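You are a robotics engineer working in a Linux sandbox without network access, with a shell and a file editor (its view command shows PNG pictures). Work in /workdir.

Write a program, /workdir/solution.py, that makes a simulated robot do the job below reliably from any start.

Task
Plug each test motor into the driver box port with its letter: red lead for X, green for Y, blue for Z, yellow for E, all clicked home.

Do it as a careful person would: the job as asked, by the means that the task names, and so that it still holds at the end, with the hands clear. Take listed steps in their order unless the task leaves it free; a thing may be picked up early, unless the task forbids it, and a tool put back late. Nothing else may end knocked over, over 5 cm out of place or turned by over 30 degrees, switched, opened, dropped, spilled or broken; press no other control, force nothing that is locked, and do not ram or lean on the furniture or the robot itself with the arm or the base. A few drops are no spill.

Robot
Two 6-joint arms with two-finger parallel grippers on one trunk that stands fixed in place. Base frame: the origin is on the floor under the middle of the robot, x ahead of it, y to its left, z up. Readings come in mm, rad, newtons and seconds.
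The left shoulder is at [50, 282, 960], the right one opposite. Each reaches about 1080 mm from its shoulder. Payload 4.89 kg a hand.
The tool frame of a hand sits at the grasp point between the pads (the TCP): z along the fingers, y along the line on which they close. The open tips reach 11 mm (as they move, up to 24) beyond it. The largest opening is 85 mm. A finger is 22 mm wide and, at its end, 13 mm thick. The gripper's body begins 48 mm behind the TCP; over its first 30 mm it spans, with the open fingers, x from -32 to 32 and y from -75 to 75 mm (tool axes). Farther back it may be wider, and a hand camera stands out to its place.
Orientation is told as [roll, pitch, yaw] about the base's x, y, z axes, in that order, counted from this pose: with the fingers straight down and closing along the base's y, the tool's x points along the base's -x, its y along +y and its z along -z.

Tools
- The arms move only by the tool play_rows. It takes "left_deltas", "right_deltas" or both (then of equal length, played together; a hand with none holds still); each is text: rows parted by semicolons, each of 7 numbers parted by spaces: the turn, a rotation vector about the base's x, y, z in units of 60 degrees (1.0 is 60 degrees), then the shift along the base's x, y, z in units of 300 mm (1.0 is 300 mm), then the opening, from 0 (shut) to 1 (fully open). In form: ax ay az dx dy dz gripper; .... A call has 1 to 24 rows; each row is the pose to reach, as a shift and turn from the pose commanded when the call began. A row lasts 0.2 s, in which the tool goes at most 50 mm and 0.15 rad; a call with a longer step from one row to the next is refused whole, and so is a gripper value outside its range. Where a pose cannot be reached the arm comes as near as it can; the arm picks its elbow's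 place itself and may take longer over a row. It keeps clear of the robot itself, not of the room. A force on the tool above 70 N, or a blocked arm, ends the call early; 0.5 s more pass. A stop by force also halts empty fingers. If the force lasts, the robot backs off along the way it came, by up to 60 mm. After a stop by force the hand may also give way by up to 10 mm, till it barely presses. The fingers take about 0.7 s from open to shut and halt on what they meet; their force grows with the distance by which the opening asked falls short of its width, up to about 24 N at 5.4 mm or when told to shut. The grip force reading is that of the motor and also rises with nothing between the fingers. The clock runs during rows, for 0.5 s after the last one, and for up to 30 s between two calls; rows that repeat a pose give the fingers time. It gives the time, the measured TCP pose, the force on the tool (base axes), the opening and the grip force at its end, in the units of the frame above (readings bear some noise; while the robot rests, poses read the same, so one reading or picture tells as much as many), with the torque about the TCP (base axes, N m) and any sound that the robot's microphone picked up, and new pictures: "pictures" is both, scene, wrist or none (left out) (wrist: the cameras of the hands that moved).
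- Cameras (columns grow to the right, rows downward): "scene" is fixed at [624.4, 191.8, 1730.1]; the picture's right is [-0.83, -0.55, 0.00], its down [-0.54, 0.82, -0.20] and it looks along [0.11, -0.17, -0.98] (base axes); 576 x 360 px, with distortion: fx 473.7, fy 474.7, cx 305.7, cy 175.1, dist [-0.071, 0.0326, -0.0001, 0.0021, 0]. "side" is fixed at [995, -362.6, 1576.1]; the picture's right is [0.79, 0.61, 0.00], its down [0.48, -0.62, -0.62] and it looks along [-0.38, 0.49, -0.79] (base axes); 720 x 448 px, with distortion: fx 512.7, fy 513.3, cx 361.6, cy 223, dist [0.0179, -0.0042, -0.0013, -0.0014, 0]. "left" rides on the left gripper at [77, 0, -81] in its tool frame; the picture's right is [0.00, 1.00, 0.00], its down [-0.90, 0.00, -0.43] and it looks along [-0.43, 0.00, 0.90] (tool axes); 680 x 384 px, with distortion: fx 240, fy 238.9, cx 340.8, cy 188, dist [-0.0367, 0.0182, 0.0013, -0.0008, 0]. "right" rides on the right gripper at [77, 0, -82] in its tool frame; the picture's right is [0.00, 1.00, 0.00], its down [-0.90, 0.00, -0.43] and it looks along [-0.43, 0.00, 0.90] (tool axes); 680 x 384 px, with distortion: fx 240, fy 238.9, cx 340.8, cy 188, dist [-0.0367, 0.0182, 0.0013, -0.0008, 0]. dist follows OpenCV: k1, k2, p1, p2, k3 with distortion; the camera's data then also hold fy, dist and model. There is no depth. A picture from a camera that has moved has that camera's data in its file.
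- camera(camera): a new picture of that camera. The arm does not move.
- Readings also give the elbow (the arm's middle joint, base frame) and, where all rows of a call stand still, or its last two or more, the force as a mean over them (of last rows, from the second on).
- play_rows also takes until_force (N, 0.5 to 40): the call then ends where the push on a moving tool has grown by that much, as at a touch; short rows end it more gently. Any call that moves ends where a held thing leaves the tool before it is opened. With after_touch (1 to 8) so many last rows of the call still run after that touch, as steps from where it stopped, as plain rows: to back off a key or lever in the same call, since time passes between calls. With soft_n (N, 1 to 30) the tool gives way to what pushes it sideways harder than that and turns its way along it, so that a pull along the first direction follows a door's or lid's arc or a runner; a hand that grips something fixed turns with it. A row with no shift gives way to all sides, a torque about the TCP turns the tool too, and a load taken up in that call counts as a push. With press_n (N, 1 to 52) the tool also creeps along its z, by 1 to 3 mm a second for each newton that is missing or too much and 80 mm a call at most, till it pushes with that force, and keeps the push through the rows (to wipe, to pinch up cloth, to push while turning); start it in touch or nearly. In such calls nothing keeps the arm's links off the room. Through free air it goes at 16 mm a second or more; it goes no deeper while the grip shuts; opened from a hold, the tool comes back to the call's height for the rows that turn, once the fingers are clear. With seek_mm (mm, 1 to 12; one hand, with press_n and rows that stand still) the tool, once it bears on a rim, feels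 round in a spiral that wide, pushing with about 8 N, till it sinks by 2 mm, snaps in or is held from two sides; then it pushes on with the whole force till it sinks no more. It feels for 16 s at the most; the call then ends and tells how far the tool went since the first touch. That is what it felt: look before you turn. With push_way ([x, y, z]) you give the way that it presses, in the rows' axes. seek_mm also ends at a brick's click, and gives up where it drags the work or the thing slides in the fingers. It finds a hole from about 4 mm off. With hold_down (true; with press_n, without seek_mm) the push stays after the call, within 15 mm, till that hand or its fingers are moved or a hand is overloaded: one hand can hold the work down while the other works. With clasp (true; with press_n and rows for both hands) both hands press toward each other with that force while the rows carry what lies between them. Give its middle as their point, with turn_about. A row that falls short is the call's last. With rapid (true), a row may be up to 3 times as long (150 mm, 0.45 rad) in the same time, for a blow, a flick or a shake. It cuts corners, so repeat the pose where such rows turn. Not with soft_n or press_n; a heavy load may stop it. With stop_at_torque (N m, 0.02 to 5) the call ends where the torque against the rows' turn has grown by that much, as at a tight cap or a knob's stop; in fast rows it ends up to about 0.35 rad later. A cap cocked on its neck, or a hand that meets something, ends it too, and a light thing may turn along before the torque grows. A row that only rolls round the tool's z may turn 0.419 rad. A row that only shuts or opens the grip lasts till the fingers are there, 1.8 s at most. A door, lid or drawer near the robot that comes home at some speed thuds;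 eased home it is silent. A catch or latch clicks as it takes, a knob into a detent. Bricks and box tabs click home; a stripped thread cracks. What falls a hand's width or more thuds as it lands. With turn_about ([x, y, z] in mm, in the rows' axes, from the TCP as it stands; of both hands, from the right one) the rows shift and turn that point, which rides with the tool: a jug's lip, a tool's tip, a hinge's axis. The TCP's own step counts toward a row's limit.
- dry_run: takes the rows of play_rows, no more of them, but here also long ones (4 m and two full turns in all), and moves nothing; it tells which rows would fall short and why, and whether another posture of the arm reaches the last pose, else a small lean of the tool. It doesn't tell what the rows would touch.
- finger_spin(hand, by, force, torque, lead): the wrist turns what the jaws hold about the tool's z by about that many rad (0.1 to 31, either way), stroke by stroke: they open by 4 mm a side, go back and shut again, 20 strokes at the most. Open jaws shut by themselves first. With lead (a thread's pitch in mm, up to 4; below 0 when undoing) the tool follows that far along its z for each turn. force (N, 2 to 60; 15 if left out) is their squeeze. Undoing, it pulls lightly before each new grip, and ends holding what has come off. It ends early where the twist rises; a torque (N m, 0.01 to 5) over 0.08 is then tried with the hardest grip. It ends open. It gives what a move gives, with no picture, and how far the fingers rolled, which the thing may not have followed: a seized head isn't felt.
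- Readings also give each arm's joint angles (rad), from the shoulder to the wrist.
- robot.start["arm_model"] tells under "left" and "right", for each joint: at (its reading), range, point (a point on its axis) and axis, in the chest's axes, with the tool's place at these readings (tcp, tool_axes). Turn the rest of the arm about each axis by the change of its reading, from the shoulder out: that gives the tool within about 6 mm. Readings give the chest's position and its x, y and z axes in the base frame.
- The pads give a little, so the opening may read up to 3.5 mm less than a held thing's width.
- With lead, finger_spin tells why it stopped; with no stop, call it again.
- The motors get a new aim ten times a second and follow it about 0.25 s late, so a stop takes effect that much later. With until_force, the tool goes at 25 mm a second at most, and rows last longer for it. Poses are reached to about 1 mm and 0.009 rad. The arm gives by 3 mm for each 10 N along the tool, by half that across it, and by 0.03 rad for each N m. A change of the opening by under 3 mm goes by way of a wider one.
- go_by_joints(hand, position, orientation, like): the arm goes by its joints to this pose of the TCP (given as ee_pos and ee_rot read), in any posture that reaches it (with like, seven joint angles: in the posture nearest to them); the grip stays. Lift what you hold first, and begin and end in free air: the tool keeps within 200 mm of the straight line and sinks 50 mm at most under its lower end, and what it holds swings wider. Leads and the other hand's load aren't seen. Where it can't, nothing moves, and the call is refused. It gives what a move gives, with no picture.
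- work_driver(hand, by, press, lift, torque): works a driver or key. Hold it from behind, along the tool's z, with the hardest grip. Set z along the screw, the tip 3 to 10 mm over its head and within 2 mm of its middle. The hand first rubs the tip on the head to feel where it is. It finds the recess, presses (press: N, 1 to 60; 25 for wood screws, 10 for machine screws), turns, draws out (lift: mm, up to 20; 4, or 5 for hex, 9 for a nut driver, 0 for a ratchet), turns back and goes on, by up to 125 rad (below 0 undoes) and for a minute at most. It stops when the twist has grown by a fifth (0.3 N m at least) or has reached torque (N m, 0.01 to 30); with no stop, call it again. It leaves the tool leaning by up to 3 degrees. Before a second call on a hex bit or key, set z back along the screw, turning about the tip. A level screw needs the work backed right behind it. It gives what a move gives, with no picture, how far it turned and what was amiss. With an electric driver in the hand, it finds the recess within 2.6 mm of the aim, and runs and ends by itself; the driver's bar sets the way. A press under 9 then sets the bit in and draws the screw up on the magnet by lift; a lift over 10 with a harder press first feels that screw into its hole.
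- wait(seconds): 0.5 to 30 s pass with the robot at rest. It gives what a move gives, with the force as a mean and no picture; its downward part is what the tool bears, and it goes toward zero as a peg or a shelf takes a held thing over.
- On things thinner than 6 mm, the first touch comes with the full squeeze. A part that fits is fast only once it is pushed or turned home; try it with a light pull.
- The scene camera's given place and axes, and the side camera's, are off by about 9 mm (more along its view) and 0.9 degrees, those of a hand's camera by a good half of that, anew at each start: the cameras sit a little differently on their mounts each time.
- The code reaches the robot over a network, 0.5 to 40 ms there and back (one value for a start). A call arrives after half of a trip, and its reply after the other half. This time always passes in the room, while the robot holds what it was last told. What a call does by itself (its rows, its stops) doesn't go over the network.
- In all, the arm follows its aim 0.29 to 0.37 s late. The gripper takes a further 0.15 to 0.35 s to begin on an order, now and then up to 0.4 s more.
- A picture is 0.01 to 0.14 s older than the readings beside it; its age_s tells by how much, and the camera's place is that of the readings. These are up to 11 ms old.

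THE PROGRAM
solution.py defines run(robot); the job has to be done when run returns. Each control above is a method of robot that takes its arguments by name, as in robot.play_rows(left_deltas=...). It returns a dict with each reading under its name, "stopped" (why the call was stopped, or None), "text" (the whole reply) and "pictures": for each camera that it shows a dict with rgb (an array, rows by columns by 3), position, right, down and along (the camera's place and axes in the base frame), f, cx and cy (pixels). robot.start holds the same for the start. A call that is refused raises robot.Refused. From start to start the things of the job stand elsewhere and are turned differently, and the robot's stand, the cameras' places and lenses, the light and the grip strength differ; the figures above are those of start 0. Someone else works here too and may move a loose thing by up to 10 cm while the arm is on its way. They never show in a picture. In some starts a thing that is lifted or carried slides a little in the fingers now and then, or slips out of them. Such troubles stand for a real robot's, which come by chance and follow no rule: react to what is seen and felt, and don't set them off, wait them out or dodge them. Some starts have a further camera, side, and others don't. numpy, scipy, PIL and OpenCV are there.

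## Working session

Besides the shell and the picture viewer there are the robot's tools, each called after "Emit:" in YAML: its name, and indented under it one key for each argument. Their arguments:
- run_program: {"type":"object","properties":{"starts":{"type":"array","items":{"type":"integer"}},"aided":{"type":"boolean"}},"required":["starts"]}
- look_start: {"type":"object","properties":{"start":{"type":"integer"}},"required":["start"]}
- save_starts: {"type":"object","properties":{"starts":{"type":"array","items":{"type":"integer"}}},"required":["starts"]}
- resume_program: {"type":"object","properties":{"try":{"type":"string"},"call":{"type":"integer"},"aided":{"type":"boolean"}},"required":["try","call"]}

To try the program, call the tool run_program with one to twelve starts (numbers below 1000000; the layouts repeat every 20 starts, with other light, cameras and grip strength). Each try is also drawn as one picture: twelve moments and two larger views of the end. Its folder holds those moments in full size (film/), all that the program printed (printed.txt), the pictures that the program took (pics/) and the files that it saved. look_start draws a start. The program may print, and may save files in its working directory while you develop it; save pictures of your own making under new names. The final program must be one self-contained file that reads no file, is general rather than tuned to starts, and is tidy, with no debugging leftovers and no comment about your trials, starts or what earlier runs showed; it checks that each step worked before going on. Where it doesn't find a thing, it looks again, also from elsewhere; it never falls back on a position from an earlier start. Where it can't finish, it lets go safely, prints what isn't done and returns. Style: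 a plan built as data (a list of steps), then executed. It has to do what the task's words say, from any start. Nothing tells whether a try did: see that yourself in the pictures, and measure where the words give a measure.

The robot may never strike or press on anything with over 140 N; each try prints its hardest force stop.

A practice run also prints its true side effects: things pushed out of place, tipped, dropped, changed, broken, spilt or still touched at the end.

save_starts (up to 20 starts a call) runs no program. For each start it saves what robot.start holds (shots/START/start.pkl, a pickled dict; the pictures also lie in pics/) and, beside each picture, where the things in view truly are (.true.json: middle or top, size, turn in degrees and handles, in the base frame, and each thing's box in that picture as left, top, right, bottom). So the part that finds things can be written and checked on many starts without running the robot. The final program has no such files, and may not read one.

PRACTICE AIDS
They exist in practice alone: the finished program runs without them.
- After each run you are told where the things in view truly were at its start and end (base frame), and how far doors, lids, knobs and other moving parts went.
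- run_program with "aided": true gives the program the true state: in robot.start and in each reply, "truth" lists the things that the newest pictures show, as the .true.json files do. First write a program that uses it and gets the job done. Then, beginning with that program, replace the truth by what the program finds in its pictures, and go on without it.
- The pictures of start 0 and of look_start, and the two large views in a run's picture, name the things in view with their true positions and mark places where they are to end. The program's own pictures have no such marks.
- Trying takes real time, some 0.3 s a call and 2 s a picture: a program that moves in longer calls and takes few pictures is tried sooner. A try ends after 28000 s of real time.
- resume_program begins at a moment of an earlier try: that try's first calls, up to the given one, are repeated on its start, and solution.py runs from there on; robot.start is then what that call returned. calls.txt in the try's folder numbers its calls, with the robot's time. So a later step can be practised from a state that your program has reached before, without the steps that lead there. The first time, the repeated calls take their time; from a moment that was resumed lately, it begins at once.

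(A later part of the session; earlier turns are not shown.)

```bash
cd /workdir && ls && wc -l src/* solution.py && cat build.sh lg.sh && cat src/a_head.py src/b_rig.py
```

```text
ba0.py
build.sh
built.py
dev.py
e0.npy
exp_cal.py
explib.py
geo.py
layouts.py
lg.sh
meas0.py
meas1.py
meas2.py
pics
rigs.pkl
runs
shots
solution.py
src
src_v1
start0
t1.py
t10.py
t11.py
t12.py
t13.py
t14.py
t15.py
t16.py
t17.py
t18.py
t2.py
t3.py
t4.py
t5.py
t6.py
t7.py
t8.py
t9.py
top.py
v
viz.py
   163 src/a_head.py
   194 src/b_rig.py
   214 src/c_leads.py
    98 src/e_arms.py
   248 src/f_grasps.py
   430 src/g_job.py
    47 src/z_debug.py
  1394 solution.py
  2788 total
#!/bin/bash
# build.sh dbg | final
cd /workdir
if [ "$1" = final ]; then cat src/[a-y]_*.py | grep -v '#DBG$' > solution.py; else cat src/[a-z]_*.py > solution.py; fi
python -c "import ast;ast.parse(open('solution.py').read())"; wc -l solution.py
#!/bin/bash
# compact log: hides routine lines
grep -v -e "^step clear" $1/log.txt | awk '/^   #/{ if ($0 ~ /heard|stopped|held|could|short/) { match($0,/#[0-9]+/); n=substr($0,RSTART,RLENGTH); s=$0; sub(/.*F\[/,"F[",s); gsub(/stopped in row [0-9]+ \((left|right) hand\): /,"",s); gsub(/the force on the tool changed by as much as was asked[^\[]*/,"TOUCH ",s); print "   " n, substr(s,1,170)}; next} {print substr($0,1,230)}'
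"""Plug four test motors into their driver box ports with the leads of their colours.

The rig is found in the pictures, its letters are read, and both hand cameras are calibrated on it. The job is then a
list of steps, one for each socket. Lengths are in mm. The rig's frame has its origin on the table under the middle of
the box's front, x into the sockets, y to the left and z up. A plug's frame has its origin in the middle of its
coloured body, x toward its nose and z through a broad side. A hand's frame has its origin between the shut fingertips,
x away from the camera and z toward the wrist.
"""
import copy
import itertools
import re
from dataclasses import dataclass
from functools import lru_cache

import cv2
import numpy as np
from scipy import ndimage, optimize
from scipy.sparse import coo_matrix, csgraph
from scipy.spatial.distance import cdist
from scipy.spatial.transform import Rotation

LEAD_OF = {"X": "red", "Y": "green", "Z": "blue", "E": "yellow"}
HANDS = ("left", "right")
SIDE = {"left": 1, "right": -1}

# The rig.
PORT_Y = (57.0, 19.0, -19.0, -57.0)
MOTOR_Y = (225.0, 150.0, -150.0, -225.0)
SOCKET_Z = 25.6
BOX_TOP = 54.0

# A lead.
BODY = np.array([12.0, 8.0, 6.0])  # half sizes
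NOSE_TIP = 20.0
BOOT_END = -20.0
CABLE_START = np.array([BOOT_END - 3, 0, 0])
CABLE_LENGTH = 330.0
SPINE = np.linspace([BOOT_END, 0, 0], [NOSE_TIP, 0, 0], 11)

EX, EY, EZ = np.eye(3)


# ---------------------------------------------------------------- geometry

def turn(yaw=0.0, pitch=0.0, roll=0.0):
    """The rotation by these angles (degrees) about z, then the new y, then the new x."""
    return Rotation.from_euler("xyz", [roll, pitch, yaw], degrees=True).as_matrix()


def wrap(degrees):
    return (degrees + 180.0) % 360.0 - 180.0


@dataclass
class Pose:
    p: np.ndarray
    R: np.ndarray

    def __matmul__(self, other):
        return Pose(self.p + self.R @ other.p, self.R @ other.R)

    def __call__(self, points):
        return np.asarray(points, float) @ self.R.T + self.p

    def inv(self):
        return Pose(-self.R.T @ self.p, self.R.T)

    def shifted(self, by):
        return Pose(self.p + by, self.R)

    def nudged(self, step):
        """This pose after a small shift (step[:3]) and turn (step[3:], rad) in its own axes."""
        return self @ Pose(np.asarray(step[:3], float), cv2.Rodrigues(np.asarray(step[3:], float))[0])

    def step_to(self, other):
        """The step for which nudged gives the other pose."""
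        return np.r_[self.R.T @ (other.p - self.p), cv2.Rodrigues(self.R.T @ other.R)[0].ravel()]

    @property
    def heading(self):
        return np.degrees(np.arctan2(self.R[1, 0], self.R[0, 0]))


def place(x, y, z, yaw=0.0, pitch=0.0, roll=0.0):
    return Pose(np.array([x, y, z], float), turn(yaw, pitch, roll))


def corners(low, high):
    return np.array(list(itertools.product(*zip(low, high))), float)


def sample(image, uv, outside=0.0):
    """The image's values at these pixel places, interpolated."""
    flat = np.ascontiguousarray(uv, np.float32).reshape(-1, 2)
    pad = -len(flat) % 1024
    grid = np.vstack([flat, np.zeros((pad, 2), np.float32)]).reshape(-1, 1024, 2)
    values = cv2.remap(image, grid, None, cv2.INTER_LINEAR, borderValue=(float(outside),) * 4)
    return values.reshape(-1, *image.shape[2:])[:len(flat)].reshape(uv.shape[:-1] + image.shape[2:])


def plane_grid(middle, right, down, width, height, scale):
    """Points of a rectangle in space, laid out as a picture with `scale` pixels a mm."""
    across = (np.arange(round(width * scale)) - (round(width * scale) - 1) / 2) / scale
    along = (np.arange(round(height * scale)) - (round(height * scale) - 1) / 2) / scale
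    return np.asarray(middle, float) + across[None, :, None] * right + along[:, None, None] * down


# ---------------------------------------------------------------- pictures

def finger_parts(opening):
    """The corners (hand's frame) of each finger's pad, back, knuckle and inner link."""
    gap, rise = opening / 2, 13.0 * (max(opening - 12.0, 0.0) / 73.0) ** 2
    parts = [corners((-11, gap, rise), (11, gap + 8, rise + 8)),
             corners((-11, gap, rise + 8), (11, gap + 13, rise + 41)),
             corners((-13, gap, rise + 41), (13, gap + 31, rise + 62)),
             np.vstack([corners((-17, gap, rise + 46), (17, gap + 15, rise + 46)),
                        corners((-19, 6, 116), (19, 21, 116))])]
    return parts + [part * [1, -1, 1] for part in parts]


class View:
    """One picture with its camera, placed in `frame`. A hand's picture also knows that hand's pose and opening."""

    def __init__(self, picture, frame, hand=None, pose=None, opening=None):
        self.rgb = np.asarray(picture["rgb"], np.float32)
        self.grey = self.rgb.mean(axis=2)
        u, _, vt = np.linalg.svd(np.array([picture["right"], picture["down"], picture["along"]], float).T)
        self.told = self.camera = frame.inv() @ Pose(np.array(picture["position"], float), u @ vt)
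        self.focus = np.array([picture["f"], picture.get("fy", picture["f"])], float)
        self.centre = np.array([picture["cx"], picture["cy"]], float)
        self.dist = np.array(picture.get("dist", np.zeros(5)), float)
        self.hand, self.pose, self.opening = hand, pose, opening
        self.cache = {}
        self.correct(np.zeros(6))

    def correct(self, mount_error):
        """Apply the error of the camera's mount, and mark the pixels that the hand doesn't hide."""
        self.camera = self.told.nudged(mount_error)
        self.open = np.ones(self.grey.shape, np.float32)
        if self.hand:
            for part in finger_parts(self.opening):
                outline = cv2.convexHull(np.round(self.project(self.pose(part))).astype(np.int32))
                cv2.fillConvexPoly(self.open, outline, 0.0)
        return self

    def whole(self):
        """This view with no pixel marked as hidden, for what lies between the fingers."""
        view = copy.copy(self)
        view.open = np.ones_like(self.open)
        return view

    def project(self, points, camera=None):
        """Pixel places of points; what is far out of view lands outside the picture."""
        camera = camera or self.camera
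        local = (points - camera.p) @ camera.R
        depth = np.maximum(local[..., 2], 1.0)
        x, y = local[..., 0] / depth, local[..., 1] / depth
        k1, k2, p1, p2, k3 = self.dist
        r2 = np.minimum(x * x + y * y, 3.0)
        radial = 1 + r2 * (k1 + r2 * (k2 + r2 * k3))
        bent = np.stack([x * radial + 2 * p1 * x * y + p2 * (r2 + 2 * x * x),
                         y * radial + 2 * p2 * x * y + p1 * (r2 + 2 * y * y)], axis=-1)
        return np.clip(bent * self.focus + self.centre, -3000, 3000)


# ---------------------------------------------------------------- the rig in pictures

STROKES = {"X": [(-1, -1, 1, 1), (1, -1, -1, 1)],
           "Y": [(-1, -1, 0, 0.1), (1, -1, 0, 0.1), (0, 0.1, 0, 1)],
           "Z": [(-0.9, -1, 0.9, -1), (0.9, -1, -0.9, 1), (-0.9, 1, 0.9, 1)],
           "E": [(-0.85, -1, -0.85, 1), (-0.85, -1, 0.95, -1), (-0.85, 0, 0.8, 0), (-0.85, 1, 0.95, 1)]}


def pattern(size, scale, ground, patches, letter=None, letter_height=0.0):
    """A grey drawing: rectangles (x, y, width, height, shade) and a letter on a ground, counted from its middle."""
    fine = 8
    shape = np.round(np.array(size) * scale).astype(int)
    image = np.full((shape[1] * fine, shape[0] * fine), ground, np.float32)

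    def pixel(x, y):
        return tuple(int(round(v)) for v in (np.array([x, y]) * scale + shape / 2) * fine - 0.5)

    for x, y, width, height, shade in patches:
        cv2.rectangle(image, pixel(x - width / 2, y - height / 2), pixel(x + width / 2, y + height / 2), shade, -1)
    for x0, y0, x1, y1 in STROKES.get(letter, []):
        w, h = 0.36 * letter_height, 0.44 * letter_height
        cv2.line(image, pixel(x0 * w, y0 * h), pixel(x1 * w, y1 * h), 0.1, round(0.14 * letter_height * scale * fine))
    return cv2.resize(image, tuple(shape), interpolation=cv2.INTER_AREA)


@dataclass
class Mark:
    """A flat patch of the rig with a known look."""
    kind: str
    middle: np.ndarray
    down: np.ndarray
    size: tuple
    ground: float
    patches: list
    letter_height: float = 0.0
    letter: str = None


def rig_marks():
    marks = []
    for y in PORT_Y:
        marks += [Mark("box top", np.array([18.0, y, BOX_TOP]), -EX, (30, 30), 0.35, [(0, 0, 23, 23, 1.0)], 17.0),
                  Mark("box front", np.array([-0.3, y, 43.8]), -EZ, (21, 18), 0.3, [(0, 0, 14.5, 13.5, 1.0)], 10.5),
                  Mark("port", np.array([-0.4, y, SOCKET_Z]), -EZ, (21, 14), 0.35,
                       [(0, 0, 15, 8.8, 0.7), (0, 0, 13, 6.8, 0.25)])]
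    for y in MOTOR_Y:
        marks += [Mark("motor", np.array([11.6, y, 46.1]), -EZ, (16, 15), 0.8, [], 13.0),
                  Mark("housing", np.array([-0.3, y, SOCKET_Z]), -EZ, (21, 17), 1.0, [(0, 0, 14, 7.8, 0.25)])]
    return marks


def peak(scores):
    """The highest score and its place (column, row) from the middle, to a fraction of a pixel."""
    row, column = np.unravel_index(np.argmax(scores), scores.shape)
    at = np.array([column, row], float)
    if not (0 < row < scores.shape[0] - 1 and 0 < column < scores.shape[1] - 1):
        return -1.0, at
    for axis, (a, b, c) in enumerate((scores[row, column - 1:column + 2], scores[row - 1:row + 2, column])):
        at[axis] += 0.5 * (a - c) / min(a - 2 * b + c, -1e-9)
    return float(scores[row, column]), at - (np.array(scores.shape[::-1]) - 1) / 2


def mark_scores(view, rig, mark, reach, scale, letter=None):
    """How well a mark matches at each place within `reach` of where it is expected; None if it can't be seen well."""
    right, down, middle = rig.R @ -EY, rig.R @ mark.down, rig(mark.middle)
    pixels = view.project(plane_grid(middle, right, down, *mark.size, 0.5))
    step = np.array([pixels[0, 1] - pixels[0, 0], pixels[1, 0] - pixels[0, 0]]) / 2
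    facing = np.cross(down, right) @ (view.camera.p - middle) > 0
    if not facing or np.linalg.svd(step, compute_uv=False)[1] < 0.3 or sample(view.open, pixels).min() < 0.5:
        return None
    grid = plane_grid(middle, right, down, mark.size[0] + 2 * reach, mark.size[1] + 2 * reach, scale)
    drawn = pattern(mark.size, scale, mark.ground, mark.patches, letter or mark.letter, mark.letter_height)
    blur = np.minimum(0.7 / np.linalg.norm(step, axis=1), 2) * scale
    drawn = cv2.GaussianBlur(drawn, (0, 0), sigmaX=blur[0], sigmaY=blur[1], borderType=cv2.BORDER_REPLICATE)
    return cv2.matchTemplate(sample(view.grey, view.project(grid)), drawn, cv2.TM_CCOEFF_NORMED)


def match_mark(view, rig, mark, reach, letter=None):
    """The score and pixel place of a mark near where it is expected."""
    scores = mark_scores(view, rig, mark, reach, 3.0, letter)
    if scores is None:
        return -1.0, None
    score, at = peak(scores)
    return score, view.project(rig(mark.middle + (at[0] * -EY + at[1] * mark.down) / 3.0))


def match_box(view, rig, marks):
    """Sightings of the box's marks, matched all together, for a camera that may be well off its told place."""
    shifts = np.array(list(itertools.product(np.arange(-16, 16.1, 1.0), repeat=3)))
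    eye, seen, rows = rig.inv()(view.camera.p), [], []
    for mark in marks:
        scores = mark_scores(view, rig, mark, 36.0, 1.0) if mark.middle[1] in PORT_Y else None
        if scores is not None:
            normal, lines = np.cross(mark.down, EY), mark.middle + shifts - eye
            off = eye + lines * ((mark.middle - eye) @ normal / (lines @ normal))[:, None] - mark.middle
            rows.append(sample(scores, np.c_[off @ -EY, off @ mark.down] + 36.0))
            seen.append(mark)
    if len(seen) < 4:
        return []
    best = np.argmax((np.maximum(rows, 0) ** 2).sum(axis=0))
    found = [(view, m, view.project(rig(m.middle + shifts[best]))) for m, row in zip(seen, rows) if row[best] > 0.45]
    return found if len(found) >= 4 else []


def spot_box(view):
    """The score of the best match for the row of labels on the box in one picture, and the rig's rough pose by it."""
    scale, level = 0.6, view.camera.p[2] - 250.0 if view.hand else 800.0
    size = 900 if view.hand else 1100
    middle = np.r_[view.camera.p[:2] + view.camera.R[:2, 2] * 300 if view.hand else [850, 0], level]
    flat = sample(view.grey, view.project(plane_grid(middle, -EY, -EX, size, size, scale)), view.grey.mean())
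    best = (-1.0, None)
    for yaw in range(-36, 37, 6):
        spin = cv2.getRotationMatrix2D(((len(flat) - 1) / 2,) * 2, -yaw, 1.0)
        turned = cv2.warpAffine(flat, spin, flat.shape, borderValue=float(flat.mean()))
        for zoom in 1.06 ** (np.arange(-10, 10) if view.hand else np.arange(-3, 4)):
            drawn = pattern((160, 40), scale * zoom, 0.3, [(y, 0, w, h, shade) for y in PORT_Y
                                                           for w, h, shade in ((23, 23, 1.0), (11, 16, 0.6))])
            score, at = peak(cv2.matchTemplate(turned, drawn, cv2.TM_CCOEFF_NORMED))
            if score > best[0]:
                seen = middle + turn(yaw) @ np.array([-at[1], -at[0], 0]) / scale
                best = (score, place(*view.camera.p + (seen - view.camera.p) / zoom, yaw) @ place(-18, 0, -BOX_TOP))
    return best


def read_letters(views, rig, marks):
    """Give each label its letter; each letter is there once on the box and once on a motor. Tells the least margin."""
    margin = 1.0
    for kinds, places in ((("box top", "box front"), PORT_Y), (("motor",), MOTOR_Y)):
        votes = np.zeros((4, 4))
        for k, y in enumerate(places):
            rows = []
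            for mark, view in itertools.product([m for m in marks if m.kind in kinds and m.middle[1] == y], views):
                found = [match_mark(view, rig, mark, 2.0, letter) for letter in LEAD_OF]
                if max(score for score, _ in found) > 0.6:
                    rows.append([max(score, 0.0) for score, _ in found])
            if rows:
                votes[k] = np.mean(rows, axis=0)
        ranked = sorted(itertools.permutations(range(4)), key=lambda order: -votes[range(4), order].sum())
        margin = min(margin, votes[range(4), ranked[0]].sum() - votes[range(4), ranked[1]].sum())
        for mark in marks:
            if mark.kind in kinds:
                mark.letter = list(LEAD_OF)[ranked[0][places.index(mark.middle[1])]]
    return margin


def adjust(sightings, rig, mounts):
    """The rig's pose and the mount errors that best explain the sightings (view, mark, pixel), and the misfit left."""
    groups = [(view, np.array([m.middle for v, m, _ in sightings if v is view]),
               np.array([uv for v, _, uv in sightings if v is view])) for view in {s[0] for s in sightings}]
    spread = np.r_[[50, 50, 50, 10], [5, 5, 5, 0.008, 0.008, 0.008] * 2]

    def misfit(x, tolerance):
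        errors, moved = {"left": x[4:10], "right": x[10:]}, rig @ place(*x[:4])
        off = np.concatenate([(view.project(moved(points), view.told.nudged(errors[view.hand])) - seen).ravel()
                              for view, points, seen in groups])
        return np.r_[tolerance * np.arcsinh(off / tolerance) / 0.3, x / spread]

    x = np.r_[np.zeros(4), mounts["left"], mounts["right"]]
    for tolerance in (3.0, 0.3):
        fit = optimize.least_squares(misfit, x, x_scale=spread, args=(tolerance,))
        x = fit.x
    return rig @ place(*x[:4]), {"left": x[4:10], "right": x[10:]}, 0.3 * np.median(abs(fit.fun[:-len(x)]))


def find_rig(views):
    """The rig's pose and the mount errors, roughly, from a picture of each hand; None unless both show the box."""
    spots = [spot_box(view) for view in views]
    found = [match_box(view, rig, rig_marks()) if score > 0.5 else [] for view, (score, rig) in zip(views, spots)]
    if not all(found):
        return None
    rig, mounts, misfit = adjust(sum(found, []), spots[0][1], {hand: np.zeros(6) for hand in HANDS})
    return (rig, mounts) if misfit < 1.0 else None


def calibrate(views, rig, mounts, marks):
    """The rig's pose and the hand cameras' mount errors from close pictures of it; None if they don't fit."""
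    for stage, reach in enumerate((None, 6.0, 3.0, 2.0)):
        for view in views:
            view.correct(mounts[view.hand])
        if stage == 2 and read_letters(views, rig, marks) < 0.1:
            return None
        if stage == 0:
            sightings = [sighting for view in views for sighting in match_box(view, rig, marks)]
        else:
            known = [mark for mark in marks if mark.patches or mark.letter]
            found = [(view, mark, *match_mark(view, rig, mark, reach)) for view in views for mark in known]
            sightings = [(view, mark, uv) for view, mark, score, uv in found if score > (0.5 if stage == 1 else 0.7)]
        if len(sightings) < 8:
            return None
        rig, mounts, misfit = adjust(sightings, rig, mounts)
    enough = all(sum(view.hand == hand for view, _, _ in sightings) >= 15 for hand in HANDS)
    return (rig, mounts) if enough and misfit < 0.5 else None
```

```bash
cd /workdir && cat src/c_leads.py
```

```text
# ---------------------------------------------------------------- the leads in pictures

# Tints are log(red / green) and log(blue / green); DULL lies between grey and wood.
TINT = {"red": (1.04, -0.08), "green": (-0.67, -0.87), "blue": (-0.45, 0.53), "yellow": (0.12, -1.22)}
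DULL = np.array([0.08, -0.18])
ROUNDING = 1.9  # of the body's edges
NOSE = (np.array([12.0, -6, -3]), np.array([NOSE_TIP, 6, 3]))
BOOT = (np.array([-26.0, -4, -4]), np.array([-12.0, 4, 4]))
INSIDE = np.array(list(itertools.product((-9, -4.5, 0, 4.5, 9), (-5, 0, 5), (-1, 4.5))), float)
BESIDE = np.array(list(itertools.product((-8, 0, 8), (-17, 17), (2,))), float)


@dataclass(eq=False)
class Plug:
    colour: str
    pose: Pose


def tint_strength(rgb, colour):
    """How much colours lean toward a lead's: about 1 on its plugs, 0 on dull things."""
    logs = np.log(rgb + 10)
    tint, aim = logs[..., ::2] - logs[..., 1:2] - DULL, TINT[colour] - DULL
    along, across = tint @ aim / (aim @ aim), abs(tint @ [aim[1], -aim[0]]) / (aim @ aim)
    return along - 3 * np.maximum(across - 0.05 - 0.3 * along, 0)


def colour_map(view, colour):
    """For each pixel, from 0 to 1, how much it shows this lead's colour."""
    if colour not in view.cache:
        view.cache[colour] = np.clip((tint_strength(view.rgb, colour) - 0.27) / 0.3, 0, 1).astype(np.float32)
    return view.cache[colour]


def colour_at(views, colour, points):
    """How much of the colour each view shows at these points; NaN where it can't see them."""
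    pixels = [view.project(points) for view in views]
    return np.array([np.where(sample(view.open, uv) > 0.5, sample(colour_map(view, colour), uv), np.nan)
                     for view, uv in zip(views, pixels)])


def agreed(values):
    """The least of the views' values; 0 where none has one."""
    return np.nan_to_num(np.fmin.reduce(values, axis=0))


def behind(box, eye, points):
    """Which points a box (low and high corner) hides from an eye."""
    line = points - eye
    cuts = (np.array(box)[:, None] - eye) / np.where(abs(line) < 1e-9, 1e-9, line)
    enter, leave = cuts.min(axis=0).max(axis=-1), cuts.max(axis=0).min(axis=-1)
    return (enter < leave) & (enter < 1)


def outline(view, pose):
    """Points (plug's frame) on the body's outline in a view, with their pixel places and outward directions."""
    eye, core = pose.inv()(view.camera.p), BODY - ROUNDING
    points, runs = [], []
    for axis in range(3):
        a, b = (axis + 1) % 3, (axis + 2) % 3
        for sign_a, sign_b in itertools.product((-1, 1), repeat=2):
            if (sign_a * eye[a] > core[a]) != (sign_b * eye[b] > core[b]):
                for t in np.linspace(-0.8, 0.8, round(core[axis] * 0.8) + 1):
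                    points.append(core * np.roll([t, sign_a, sign_b], axis))
                    runs.append(np.eye(3)[axis])
    points, runs = np.array(points), np.array(runs)
    pixels = view.project(pose(points))
    run = view.project(pose(points + runs)) - pixels
    length = np.linalg.norm(run, axis=1)
    out = run[:, ::-1] * [1, -1] / np.maximum(length, 1e-6)[:, None]
    out *= np.sign(((pixels - view.project(pose.p)) * out).sum(axis=1))[:, None]
    keep = ~behind(NOSE, eye, points) & ~behind(BOOT, eye, points) & (length > 0.3 * length.max())
    return points[keep], pixels[keep], out[keep]


def find_edges(view, colour, pose, reach):
    """Where the coloured body's edge lies, within `reach` mm of the outline at this pose."""
    points, pixels, out = outline(view, pose)
    scale = view.focus[0] / np.linalg.norm(pose.p - view.camera.p)
    pixels = pixels + out * ROUNDING * scale
    half = max(round(reach * scale * 2), 2)
    steps = np.arange(-half - 5, half + 6) / 2
    profile = sample(colour_map(view, colour), pixels[:, None] + steps[:, None] * out[:, None])
    drop = ndimage.correlate1d(profile, np.r_[np.ones(5), 0, -np.ones(5)] / 5, axis=1)[:, 5:-5]
    best = np.argmax(drop - 0.15 * abs(steps[5:-5]) / steps[-6], axis=1)
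    found, good = pixels + steps[5 + best, None] * out, drop.max(axis=1) > 0.4
    # The edge is then set where half of the colour is gone, which is the same place on any background.
    for _ in range(2):
        rgb = sample(view.rgb, found[:, None] + np.arange(-2.5, 2.6, 0.5)[:, None] * out[:, None])
        chroma = rgb - rgb.mean(axis=2, keepdims=True)
        outer = chroma[:, -2:].mean(axis=1, keepdims=True)
        contrast = chroma[:, :2].mean(axis=1, keepdims=True) - outer
        share = ((chroma - outer) * contrast).sum(axis=2) / ((contrast ** 2).sum(axis=2) + 1)
        found = found + (np.clip(share, 0, 1).mean(axis=1) - 0.5)[:, None] * 5.5 * out
    good &= sample(view.open, found + 2 * out) > 0.5
    return points[good], (found - out * ROUNDING * scale)[good], out[good]


def fit_plug(views, colour, pose, spread, prior=None):
    """The pose that fits the body's outline to the pictures, within a spread (mm, degrees) of the prior."""
    prior, spread = prior or pose, np.r_[spread[:3], np.radians(spread[3:])]
    for reach in (4.0, 2.0, 1.0):
        edges = [(view, *find_edges(view, colour, pose, reach)) for view in views]

        def misfit(step):
            moved = prior.nudged(step)
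            off = [((view.project(moved(points)) - found) * out).sum(axis=1) for view, points, found, out in edges]
            return np.r_[np.arcsinh(np.concatenate(off) / (0.25 * reach)) * 0.4 * reach, step / spread]

        pose = prior.nudged(optimize.least_squares(misfit, prior.step_to(pose), x_scale=spread, xtol=1e-3).x)
    return pose


def likeness(views, colour, poses):
    """For each pose, how well the body is filled with its colour, and how well a white nose and a black boot show."""
    points = np.array([pose(np.vstack([INSIDE, BESIDE])) for pose in poses])
    shown = colour_at(views, colour, points)
    fill = agreed(shown[..., :len(INSIDE)]).mean(axis=1) - 0.5 * agreed(shown[..., len(INSIDE):]).mean(axis=1)
    tips = np.array([pose([[17.5, -2.5, 2], [17.5, 2.5, 2], [-16, 0, 1.5], [-18, 0, 1]]) for pose in poses])
    white, black = [], []
    for view in views:
        level = np.median(sample(view.rgb, view.project(points[:, :len(INSIDE)])).max(axis=2), axis=1) + 10
        pixels = view.project(tips)
        rgb = sample(view.rgb, pixels) / level[:, None, None]
        seen = sample(view.open, pixels) > 0.5
        white.append((np.clip((rgb.min(axis=2) - 0.55) / 0.3, 0, 1) * seen)[:, :2].mean(axis=1))
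        black.append((np.clip((0.7 - rgb.max(axis=2)) / 0.3, 0, 1) * seen)[:, 2:].mean(axis=1))
    return fill, (np.max(white, axis=0) + np.max(black, axis=0)) / 2


def search_plug(views, colour, poses):
    fill, ends = likeness(views, colour, poses)
    return poses[int(np.argmax(fill + 0.4 * ends))]


def find_plugs(views, colour, seated):
    """The lead's loose plugs that show in these pictures of the work area, given the poses of its seated ones."""
    grids = np.array([plane_grid([-115, 20, z], -EY, -EX, 800, 380, 0.5) for z in (8, 17, 26, 36)])
    shown, plugs = colour_at(views, colour, grids), []
    searched = ndimage.uniform_filter(agreed(shown), (1, 25, 25)) > 0.55

    def rule_out(pose):
        for view, values in zip(views, shown):
            eye, points = pose.inv()(view.camera.p), pose.inv()(grids.reshape(-1, 3))
            values[behind((-BODY - 1, BODY + 1), eye, 2 * points - eye).reshape(values.shape)] = 0

    for pose in seated:
        rule_out(pose)
    for _ in range(6):
        solid = ndimage.uniform_filter(agreed(shown), (1, 6, 6)) * ~searched - 0.004 * grids[..., 2]
        best = np.unravel_index(np.argmax(solid), solid.shape)
        if solid[best] < 0.45 or len(plugs) + len(seated) == 2:
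            break
        x, y, z = grids[best]
        searched[:, np.linalg.norm(grids[0, ..., :2] - [x, y], axis=-1) < 15] = True
        pose = search_plug(views, colour, [place(x, y, z - 2, yaw) @ place(along, 0, 0)
                                           for yaw in range(-180, 180, 12) for along in (-4, 0, 4)])
        pose = fit_plug(views, colour, pose, (6, 6, 4, 3, 4, 20))
        (fill, _), (ends, turned) = likeness(views, colour, [pose, pose @ place(0, 0, 0, 180)])
        if turned > ends:
            pose, ends = pose @ place(0, 0, 0, 180), turned
        apart = all(np.linalg.norm(pose.p - other.p) > 12 for other in seated + [plug.pose for plug in plugs])
        vivid = np.percentile([tint_strength(sample(v.rgb, v.project(pose(INSIDE))), colour) for v in views], 75) > 0.57
        if fill > 0.55 and ends > 0.25 and apart and vivid:
            plugs.append(Plug(colour, pose))
            rule_out(pose)
    return plugs


def trace_cable(views, colour, start, end=None):
    """Points 1 mm apart along a lead's cable, from one place to another or else as far as the cable shows."""
    grid = plane_grid([-115, 20, 3], -EY, -EX, 800, 380, 0.4)
    values = colour_at(views, colour, grid)
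    shown = np.nansum(values, axis=0) / np.maximum(np.isfinite(values).sum(axis=0), 1)
    cost, index = 1 / (0.04 + shown.ravel()), np.arange(shown.size).reshape(shown.shape)
    pairs = [(index[:, :-1], index[:, 1:]), (index[:-1], index[1:]), (index[:-1, :-1], index[1:, 1:]),
             (index[:-1, 1:], index[1:, :-1])]
    a, b = (np.concatenate([pair[k].ravel() for pair in pairs]) for k in (0, 1))
    places = grid.reshape(-1, 3)
    weights = np.linalg.norm(places[a] - places[b], axis=1) * (cost[a] + cost[b]) / 2

    def nearest(point):
        return int(np.argmin(np.linalg.norm(places[:, :2] - point[:2], axis=1)))

    far, before = csgraph.dijkstra(coo_matrix((weights, (a, b)), (shown.size,) * 2).tocsr(), False, nearest(start), True)
    chain = [int(np.argmax(far * (shown.ravel() > 0.45) * (far < 1100))) if end is None else nearest(end)]
    while before[chain[-1]] >= 0:
        chain.append(before[chain[-1]])
    path = ndimage.gaussian_filter1d(places[chain[::-1]], 2.0, axis=0, mode="nearest")
    along = np.r_[0, np.cumsum(np.linalg.norm(np.diff(path, axis=0), axis=1))]
    return np.array([np.interp(np.arange(along[-1]), along, axis) for axis in path.T]).T


def showing(views, colour, cable):
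    """For each point of a cable, how much of its width shows, from 0 where something lies over it to about 1."""
    run = np.gradient(cable, axis=0)
    across = np.cross(EZ, run) / np.linalg.norm(run, axis=1)[:, None]
    widths = colour_at(views, colour, cable[:, None] + np.arange(-9, 9.1, 0.5)[:, None] * across[:, None]).sum(axis=2)
    widths = np.where(np.isnan(widths), 1.0, widths / (np.nanmedian(widths + 1e-6, axis=1, keepdims=True)))
    return np.minimum(widths, 1.0).mean(axis=0)


def lead_pixels(views, colours, points):
    """For each view, how many of these points show one of the colours."""
    return np.max([np.nan_to_num(colour_at(views, colour, points)) > 0.5 for colour in colours], axis=0).sum(axis=-1)


def cables_at(views, colour, pose, length, inner, outer, height):
    """Whether another lead shows, in all views, in the strips on both sides of a pose's x axis."""
    strips = np.mgrid[length[0]:length[1] + 1:2.0, inner:outer + 1:1.5, height:height + 1].reshape(3, -1).T
    points = pose(np.vstack([strips, strips * [1, -1, 1]]))
    seeing = [view for view in views if sample(view.open, view.project(points)).mean() > 0.6]
    return bool(seeing) and lead_pixels(seeing, [other for other in TINT if other != colour], points).min() >= 3
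```

```bash
cd /workdir && cat src/e_arms.py src/f_grasps.py
```

```text
# ---------------------------------------------------------------- the arms

class Arms:
    """The robot's two hands, led and read in the rig's frame once that is known."""

    TO_TCP = place(0, 0, 24.0)

    def __init__(self, robot):
        self.robot, self.reply = robot, robot.start
        self.frame = place(0, 0, 0)
        self.sounds = []
        self.eyes, self.mounts = {}, {hand: np.zeros(6) for hand in HANDS}
        self.grip = {hand: min(self.opening(hand), 85.0) for hand in HANDS}

    def pose(self, hand):
        tcp = Pose(np.array(self.reply[hand + "_ee_pos"], float),
                   Rotation.from_euler("xyz", self.reply[hand + "_ee_rot"]).as_matrix())
        return self.frame.inv() @ tcp @ self.TO_TCP.inv()

    def opening(self, hand):
        return self.reply[hand + "_opening"]

    def force(self, hand):
        return np.array(self.reply.get(hand + "_mean force", self.reply[hand + "_force"]), float) @ self.frame.R

    def views(self):
        """The pictures of the last reply. A hand's camera is taken to keep the place on it that was first told."""
        views = []
        for name, picture in self.reply["pictures"].items():
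            if name in HANDS:
                hand = self.frame @ self.pose(name)
                picture = dict(picture, position=hand(self.eyes.setdefault(name, hand.inv()(picture["position"]))))
                views.append(View(picture, self.frame, name, self.pose(name), self.opening(name)))
                views[-1].correct(self.mounts[name])
            else:
                views.append(View(picture, self.frame))
        return views

    def strain(self, hand, pose):
        """How hard a pose is for an arm: 0 when easy, 1 at the end of its reach, its wrist's turn or the free room."""
        foot = np.add(self.reply["chest position"], self.robot.start["arm_model"][hand]["point"][0])
        at = self.frame @ pose
        wrist = at([0, 0, 266.0]) - foot
        bearing = np.degrees(np.arctan2(wrist[1], wrist[0]) + SIDE[hand] * np.arcsin(127.0 / np.hypot(*wrist[:2])))
        across = turn(bearing) @ EY
        link = np.cross(across, at.R[:, 2])
        forearm_end = wrist + SIDE[hand] * 127.0 * across - 100.0 * link / np.linalg.norm(link)
        return max((np.linalg.norm(forearm_end) - 745) / 60, (abs(at.heading - bearing) - 125) / 35,
                   (abs(self.frame.inv()(foot + forearm_end)[1]) - 405) / 40, 0.0)

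    def row(self, hand, aim):
        """The row that takes a hand from where it is read to be to a pose."""
        now, aim = self.pose(hand) @ self.TO_TCP, aim @ self.TO_TCP
        spin = self.frame.R @ cv2.Rodrigues(aim.R @ now.R.T)[0].ravel() / np.radians(60)
        return " ".join(f"{v:.5f}" for v in (*spin, *(self.frame.R @ (aim.p - now.p) / 300), self.grip[hand] / 85))

    def move(self, paths, pace=42.0, rest=1, **options):
        """Lead hands in step through their poses, `pace` mm a row, and rest for some rows. Tells why it was stopped."""
        at, track = {hand: self.pose(hand) for hand in paths}, []
        for goals in zip(*paths.values()):
            steps = {hand: at[hand].step_to(goal) for hand, goal in zip(paths, goals)}
            count = int(max(max(np.linalg.norm(s[:3]) / pace, np.linalg.norm(s[3:]) / 0.13) for s in steps.values())) + 1
            track += [{hand: at[hand].nudged(steps[hand] * (k + 1) / count) for hand in paths} for k in range(count)]
            at = dict(zip(paths, goals))
        track += track[-1:] * rest
        calls = np.array_split(track, (len(track) + 23) // 24)
        for part in calls:
            rows = {hand + "_deltas": "; ".join(self.row(hand, aims[hand]) for aims in part) for hand in paths}
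            wanted = {name: value for name, value in options.items() if name != "pictures" or part is calls[-1]}
            self.reply = self.robot.play_rows(**rows, **wanted)
            self.sounds += re.findall("snap|pop", " ".join(re.findall("^heard.*", self.reply["text"], re.M)))
            trace(self, paths, options)  #DBG
            if self.reply["stopped"]:
                break
        return self.reply["stopped"]

    def off_by(self, hand, goal):
        """How far a hand is from a pose, a turn counting as the shift that it gives 30 mm away."""
        return np.linalg.norm(self.pose(hand).step_to(goal) * [1, 1, 1, 30, 30, 30])

    def reach(self, hand, goal, within):
        """Bring a hand to a goal through free air, making up what it falls short. Tells if it got near."""
        for _ in range(4):
            pose, off = self.pose(hand), self.off_by(hand, goal)
            if off < within or self.move({hand: [pose.nudged(pose.step_to(goal) * (1 if off > 2.5 else 0.7))]}):
                break
        return self.off_by(hand, goal) < within + 3

    def look(self, *hands):
        """New pictures from these hands' cameras."""
        self.move({hand: [self.pose(hand)] for hand in hands}, rest=0, pictures="wrist")
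        return [view for view in self.views() if view.hand in hands]

    def set_grip(self, hand, opening, rest=3, **options):
        self.grip[hand] = opening
        return self.move({hand: [self.pose(hand)]}, rest=rest, **options)


# ---------------------------------------------------------------- where the fingers can go

RIG_BOXES = [((1, -266, 0), (115, 266, 12)), ((0, -81, 0), (71, 81, BOX_TOP))]
RIG_BOXES += [((x0, y - half, 0), (x1, y + half, top)) for y in MOTOR_Y
              for x0, x1, half, top in ((0, 12, 12, 37), (6, 60, 28, 16), (11, 55, 22, 59), (23, 41, 9, 86))]
WORK_AREA = (np.array([-205.0, -285.0]), np.array([-66.0, 285.0]))
LOOP_REACH = -153.0  # no seated lead comes farther out
LANES = (-214.0, -202.0, -190.0, -178.0, -167.0)  # between the loops and the table's edge
FAR = np.array([1000.0, 0.0])
SPAN = 378.0  # between a lead's plugs when it is drawn straight


@dataclass
class Socket:
    name: str
    colour: str
    y: float
    clicked: bool = False

    @property
    def seat(self):
        """The pose of a plug that is home."""
        return place(-BODY[0], self.y, SOCKET_Z)

    def holds(self, pose):
        """Whether a plug at this pose has its nose in the socket."""
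        return bool((abs(self.seat.inv()(pose.p)) < [8, 4, 5]).all()) and abs(pose.heading) < 20


@dataclass
class Grasp:
    """A way to take hold: `kind` is "sides" or "ends" of a plug's body, or "cable", which has a `path` to pull along."""
    kind: str
    hand: str
    pose: Pose
    opening: float
    cost: float
    path: list = None


@lru_cache
def hand_points(opening):
    """Points on the outside of a hand, in its own frame."""
    gap = opening / 2
    profile = np.array([(11, gap, 12), (11, gap, 0), (11, gap + 6.5, 0), (11, gap + 6.5, 7), (11, gap + 13, 8),
                        (11, gap + 13, 40), (13, gap + 30, 42), (18, gap + 31, 60), (19, 70, 95), (19, 72, 122)])
    edge = np.vstack([np.linspace(a, b, int(np.linalg.norm(b - a) / 6) + 1, endpoint=False)
                      for a, b in zip(profile, profile[1:])])
    fingers = [edge * [across, side, 1] for across in (-1, -0.33, 0.33, 1) for side in (-1, 1)]
    return np.vstack(fingers + [np.mgrid[-97:56:19.0, -45:46:15.0, 104:105].reshape(3, -1).T])


def distance_to(boxes, points):
    """The least distance from points to boxes; below zero inside one."""
    boxes = np.array(boxes, float)
    out = np.maximum(boxes[:, None, 0] - points, points - boxes[:, None, 1])
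    return (np.linalg.norm(np.maximum(out, 0), axis=2) + np.minimum(out.max(axis=2), 0)).min()


def lowered(pose, opening, floor):
    """The hand's pose moved up or down till its lowest point is at this height."""
    return pose.shifted(EZ * (floor - pose(hand_points(opening))[:, 2].min()))


def levelled(pose):
    """A lying plug's pose without the small tilts that pictures can't tell."""
    pitch = np.degrees(np.arcsin(-pose.R[2, 0]))
    return place(*pose.p[:2], pose.p[2] if pose.p[2] > 8 else BODY[2], pose.heading, pitch if abs(pitch) > 6 else 0)


def lift_off(pose):
    """The first poses of a plug that is lifted. Beside the rig it is slid out first, as its cable may run beneath."""
    beside = pose.p[0] > -4 and abs(pose.p[1]) > 270 and pose.p[2] < 16
    path = [pose.shifted([-24 - pose.p[0], 0, 0.5])] if beside else []
    return path + [((path or [pose])[0] @ place(-4, 0, 0)).shifted([-3, 0, 16])]


def outside(point):
    """How far a place lies outside the work area."""
    return np.linalg.norm(point[:2] - np.clip(point[:2], *WORK_AREA))


def cheapest(options):
    return min((option for option in options if option), key=lambda option: option.cost, default=None)


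class Scene:
    """What the last pictures show of the leads, and the grasps that it leaves room for."""

    def __init__(self, arms, sockets, views, loose):
        self.arms, self.sockets, self.views, self.loose = arms, sockets, views, loose
        self.boxes = RIG_BOXES + [((x0, s.y - half, 0), (0, s.y + half, top)) for s in sockets if s.clicked
                                  for x0, half, top in ((-33, 8, 32), (-50, 3, 27))]
        self.lines, cables = {}, {}
        for colour in TINT:
            ends = self.ends(colour)
            if len(ends) == 2 and self.plugs(colour):
                cables[colour] = trace_cable(views, colour, *(end(CABLE_START) for end in ends))
                self.lines[colour] = np.vstack([ends[0](SPINE[::-1]), cables[colour][::3], ends[1](SPINE)])[:, :2]
        shown = {colour: showing(views, colour, cable) for colour, cable in cables.items() if len(cable) > 20}
        least = {(a, b): shown[a][4:-4][cdist(cables[a][4:-4, :2], self.lines[b]).min(axis=1) < 7].min(initial=1)
                 for a, b in itertools.permutations(shown, 2)}
        self.under = {(a, b) for a, b in least if least[a, b] < min(0.3, least[b, a] + 0.15)}

    def plugs(self, colour):
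        """A lead's loose plugs, from left to right."""
        return sorted((plug for plug in self.loose if plug.colour == colour), key=lambda plug: -plug.pose.p[1])

    def ends(self, colour):
        """The poses of a lead's plugs as far as they are known, the loose ones first."""
        return [plug.pose for plug in self.plugs(colour)] + [s.seat for s in self.sockets
                                                             if s.colour == colour and s.clicked]

    def parked(self, colour):
        """Whether a lead lies out of the reach of the loops that the others will make."""
        x, y = self.lines[colour].T
        return bool(((x < LOOP_REACH) | (abs(y) > 260)).all())

    def tangle(self, colour, others):
        """How much moving a lead would stir the others: those lying on it count, most if its plugs pass over them."""
        over = [other for other in others if (colour, other) in self.under]
        passed = [((abs(self.lines[other][:, 1] - plug.pose.p[1]) < 30) & (self.lines[other][:, 0] < plug.pose.p[0])).any()
                  for other in over for plug in self.plugs(colour)]
        return len(over) + 2 * sum(passed) + 2 * sum(self.covered(plug) for plug in self.plugs(colour))

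    def lane_for(self, colour):
        """How to lay a lead straight along the table's edge: the plugs to be moved, each with its new pose."""
        plugs = self.plugs(colour)
        here = [plug.pose.p[:2] for plug in plugs]
        others = [other for other in self.lines if other != colour]
        cables = np.vstack([self.lines[other] for other in others] + [FAR])
        waiting = np.vstack([self.lines[other] for other in others if not self.parked(other)] + [FAR])
        bodies = np.vstack([plug.pose(SPINE)[:, :2] for plug in self.loose if plug.colour != colour] + [FAR])

        def across(start, x, way):
            return np.array([x, start[1] + way * np.sqrt(SPAN ** 2 - (x - start[0]) ** 2)])

        def cost(pair):
            chord, total = np.linspace(*pair, 96), np.mean([x for x, _ in pair]) / 25
            for end, start in zip(pair, here):
                if end is not start:
                    spine = place(*end, 0, 90)(SPINE)[:, :2]
                    total += (2.5 + np.linalg.norm(end - start) / 150 + max(abs(end[1]) - 280, 0) / 3
                              + max(26 - cdist(spine, cables).min(), 0) / 6 + max(36 - cdist(spine, bodies).min(), 0) / 2)
            return (total + (cdist(chord, cables).min(axis=1) < 10).sum() / 25 + 2 * (cdist(chord, waiting).min() < 5)
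                    + 3 * (cdist(chord, bodies).min() < 14))

        starts = [np.array([x, y]) for x in LANES for y in np.arange(100.0, 290, 15)] + [here[0]] * int(here[0][0] < -160)
        pairs = [(start, across(start, x, -1)) for start in starts for x in LANES]
        pairs += [(across(here[1], x, 1), here[1]) for x in LANES if here[1][0] < -160]
        pair = min(pairs, key=cost)
        heading = np.degrees(np.arctan2(*(pair[0] - pair[1])[::-1]))
        moves = [(np.linalg.norm(pair[k] - here[1 - k]), plugs[k], place(*pair[k], BODY[2], heading - 180 * k))
                 for k in (0, 1) if pair[k] is not here[k]]
        return [move[1:] for move in sorted(moves, key=lambda move: move[0])]

    def room(self, pose, opening, but=None):
        """How near a hand at this pose comes to the rig or to a plug other than `but`."""
        points = pose(hand_points(opening))
        near = [plug for plug in self.loose if plug is not but and np.linalg.norm(plug.pose.p - pose.p) < 70]
        return min([distance_to(self.boxes, points)]
                   + [distance_to([((BOOT_END, -8, -40), (NOSE_TIP, 8, 6))], plug.pose.inv()(points)) for plug in near])

    def covered(self, plug):
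        """Whether another lead's cable lies across a plug, where the fingers would catch it."""
        def shows(length, inner, outer, height):
            return cables_at(self.views, plug.colour, levelled(plug.pose), length, inner, outer, height)

        over_an_end = shows((13, 19), 0, 3, 5) or shows((-20, -13), 0, 1, 5)
        return shows((-11, 9), 0, 4, 8) or (over_an_end and shows((-13, 9), 10, 19, 4))

    def by_sides(self, plug, goal, hands=HANDS):
        """The best grasp across a plug's width, for bringing it to a goal."""
        lying = levelled(plug.pose)
        beside = cables_at(self.views, plug.colour, lying, (-14, 12), 10, 20, -4)
        floor = max(lying.p[2] - 4.5, 5.0 if beside else 1.5)
        options = []
        for lean, roll, opening in itertools.product((20, 12, 28), (0, -8, 8), (27.0, 22.0)):
            hold = place(-1.5, 0, 0, 0, -lean, roll)
            pose = lowered(lying @ hold, opening, floor)
            room = self.room(pose, opening, plug)
            for hand in hands if room > 2 else ():
                strain = max(self.arms.strain(hand, p) for p in (pose, goal @ place(0, 0, 0, 0, -lean)))
                awkward = abs(lean - (12 if beside else 20)) / 20 + abs(roll) / 8 + (opening < 25) / 2 + beside
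                crossing = max(-SIDE[hand] * (pose.p[1] + goal.p[1]), 0) / 200
                if strain < 1:
                    options.append(Grasp("sides", hand, pose, opening, awkward + crossing + strain + 4 / room))
        return cheapest(options)

    def resting_cost(self, plug, pose):
        """How unfit a place is for leaving a plug there, to be taken by its sides next."""
        room = min(self.room(lowered(pose @ place(-1.5, 0, 0, 0, -20), 27.0, 1.5), 27.0, plug),
                   *(np.linalg.norm(other.pose.p - pose.p) - 30 for other in self.loose if other is not plug), 12)
        cables = cables_at(self.views, plug.colour, pose, (-20, 20), 0, 22, -4)
        seated = [s for s in self.sockets if s.colour == plug.colour and s.clicked]
        taut = max([np.linalg.norm(pose([BOOT_END, 0, 0]) - [-50, s.y, 0]) - CABLE_LENGTH + 50 for s in seated] + [0])
        strain = min(self.arms.strain(hand, pose @ place(0, 0, 0, 0, -25)) for hand in HANDS)
        return (12 - room) / 3 + cables + outside(pose.p) / 10 + taut / 5 + 3 * max(strain - 0.6, 0)

    def by_ends(self, plug, hands=HANDS):
        """The best grasp across a plug's length, with the fingertips resting on its nose and its boot."""
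        lying, options = levelled(plug.pose), []
        if any(cables_at(self.views, plug.colour, lying, end, 0, 9, 4) for end in ((13, 22), (-22, -13))):
            return None
        for yaw, lean, back in itertools.product((-90, 90), (0, 7, 14, 21), (0, 3, 6)):
            pose = lying @ place(0, 0, 0, yaw) @ place(-back, 0, 3.3, 0, -lean)
            room = self.room(pose, 32.0, plug)
            for hand in hands if room > 1.2 else ():
                strain = self.arms.strain(hand, pose)
                if strain < 1:
                    cost = lean / 15 + back / 6 + strain + 3 / room + abs(pose.heading) / 90
                    options.append(Grasp("ends", hand, pose, 32.0, cost))
        return cheapest(options)

    def spot_for(self, plug, grasp):
        """A better place to lie for a plug that is held by this grasp; None if the hand can't get to any."""
        lying = levelled(plug.pose)
        shifts = itertools.product((-115, -100, -85, -70, -55, -40, -25, 0, 25), (-40, -20, 0, 20, 40))
        yaws = (0, -np.sign(lying.heading) * max(abs(lying.heading) - 105, 15))
        spots = [place(lying.p[0] + x, lying.p[1] + y, BODY[2], lying.heading + yaw)
                 for x, y in shifts for yaw in yaws if np.hypot(x, y) > 22 and lying.p[0] + x < WORK_AREA[1][0]]
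        spots = [spot for spot in spots if self.arms.strain(grasp.hand, spot @ lying.inv() @ grasp.pose) < 1]
        return min(spots, default=None, key=lambda spot: self.resting_cost(plug, spot)
                   + 0.012 * np.linalg.norm(lying.step_to(spot) * [1, 1, 0, 0, 0, 30]))

    def by_cable(self, plug, cable, skip):
        """The best grasp on a cable (points from its plug on), with a pull that brings the plug to the grasped place."""
        options = []
        for k in range(5, min(len(cable) - 3, 38), 2):
            line = cable[k - 2] - cable[k + 2]
            at = place(*cable[k][:2], BODY[2], np.degrees(np.arctan2(line[1], line[0])))
            if (outside(at.p) > 35 or any(np.linalg.norm(at.p - point) < 15 for point in skip)
                    or cables_at(self.views, plug.colour, at, (-14, 14), 0, 16, -3)):
                continue
            resting = self.resting_cost(plug, at)
            for hand, about, lean, swerve in itertools.product(HANDS, (0, 180), (0, 12), (0, -25, 25, -50, 50)):
                pose = lowered(at @ place(0, 0, 0, about, -lean), 18.0, 0.5)
                pull = turn(swerve) @ at.R[:, 0] * -(5.0 * k + 25)
                end = Pose(pose.p + pull, turn(swerve) @ pose.R)
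                strain = max(self.arms.strain(hand, p) for p in (pose, end))
                if strain < 1 and outside(end.p) < 10 and self.room(pose, 18.0) > 2.5:
                    path = [pose.shifted(14 * EZ), end.shifted(14 * EZ), end.shifted(5 * EZ)]
                    if min(distance_to(self.boxes, p(hand_points(18.0))) for p in path) > 2.5:
                        cost = k / 10 + resting + strain + lean / 20 + abs(swerve) / 40 + abs(pose.heading) / 180
                        options.append(Grasp("cable", hand, pose, 18.0, cost, path))
        return cheapest(options)
```

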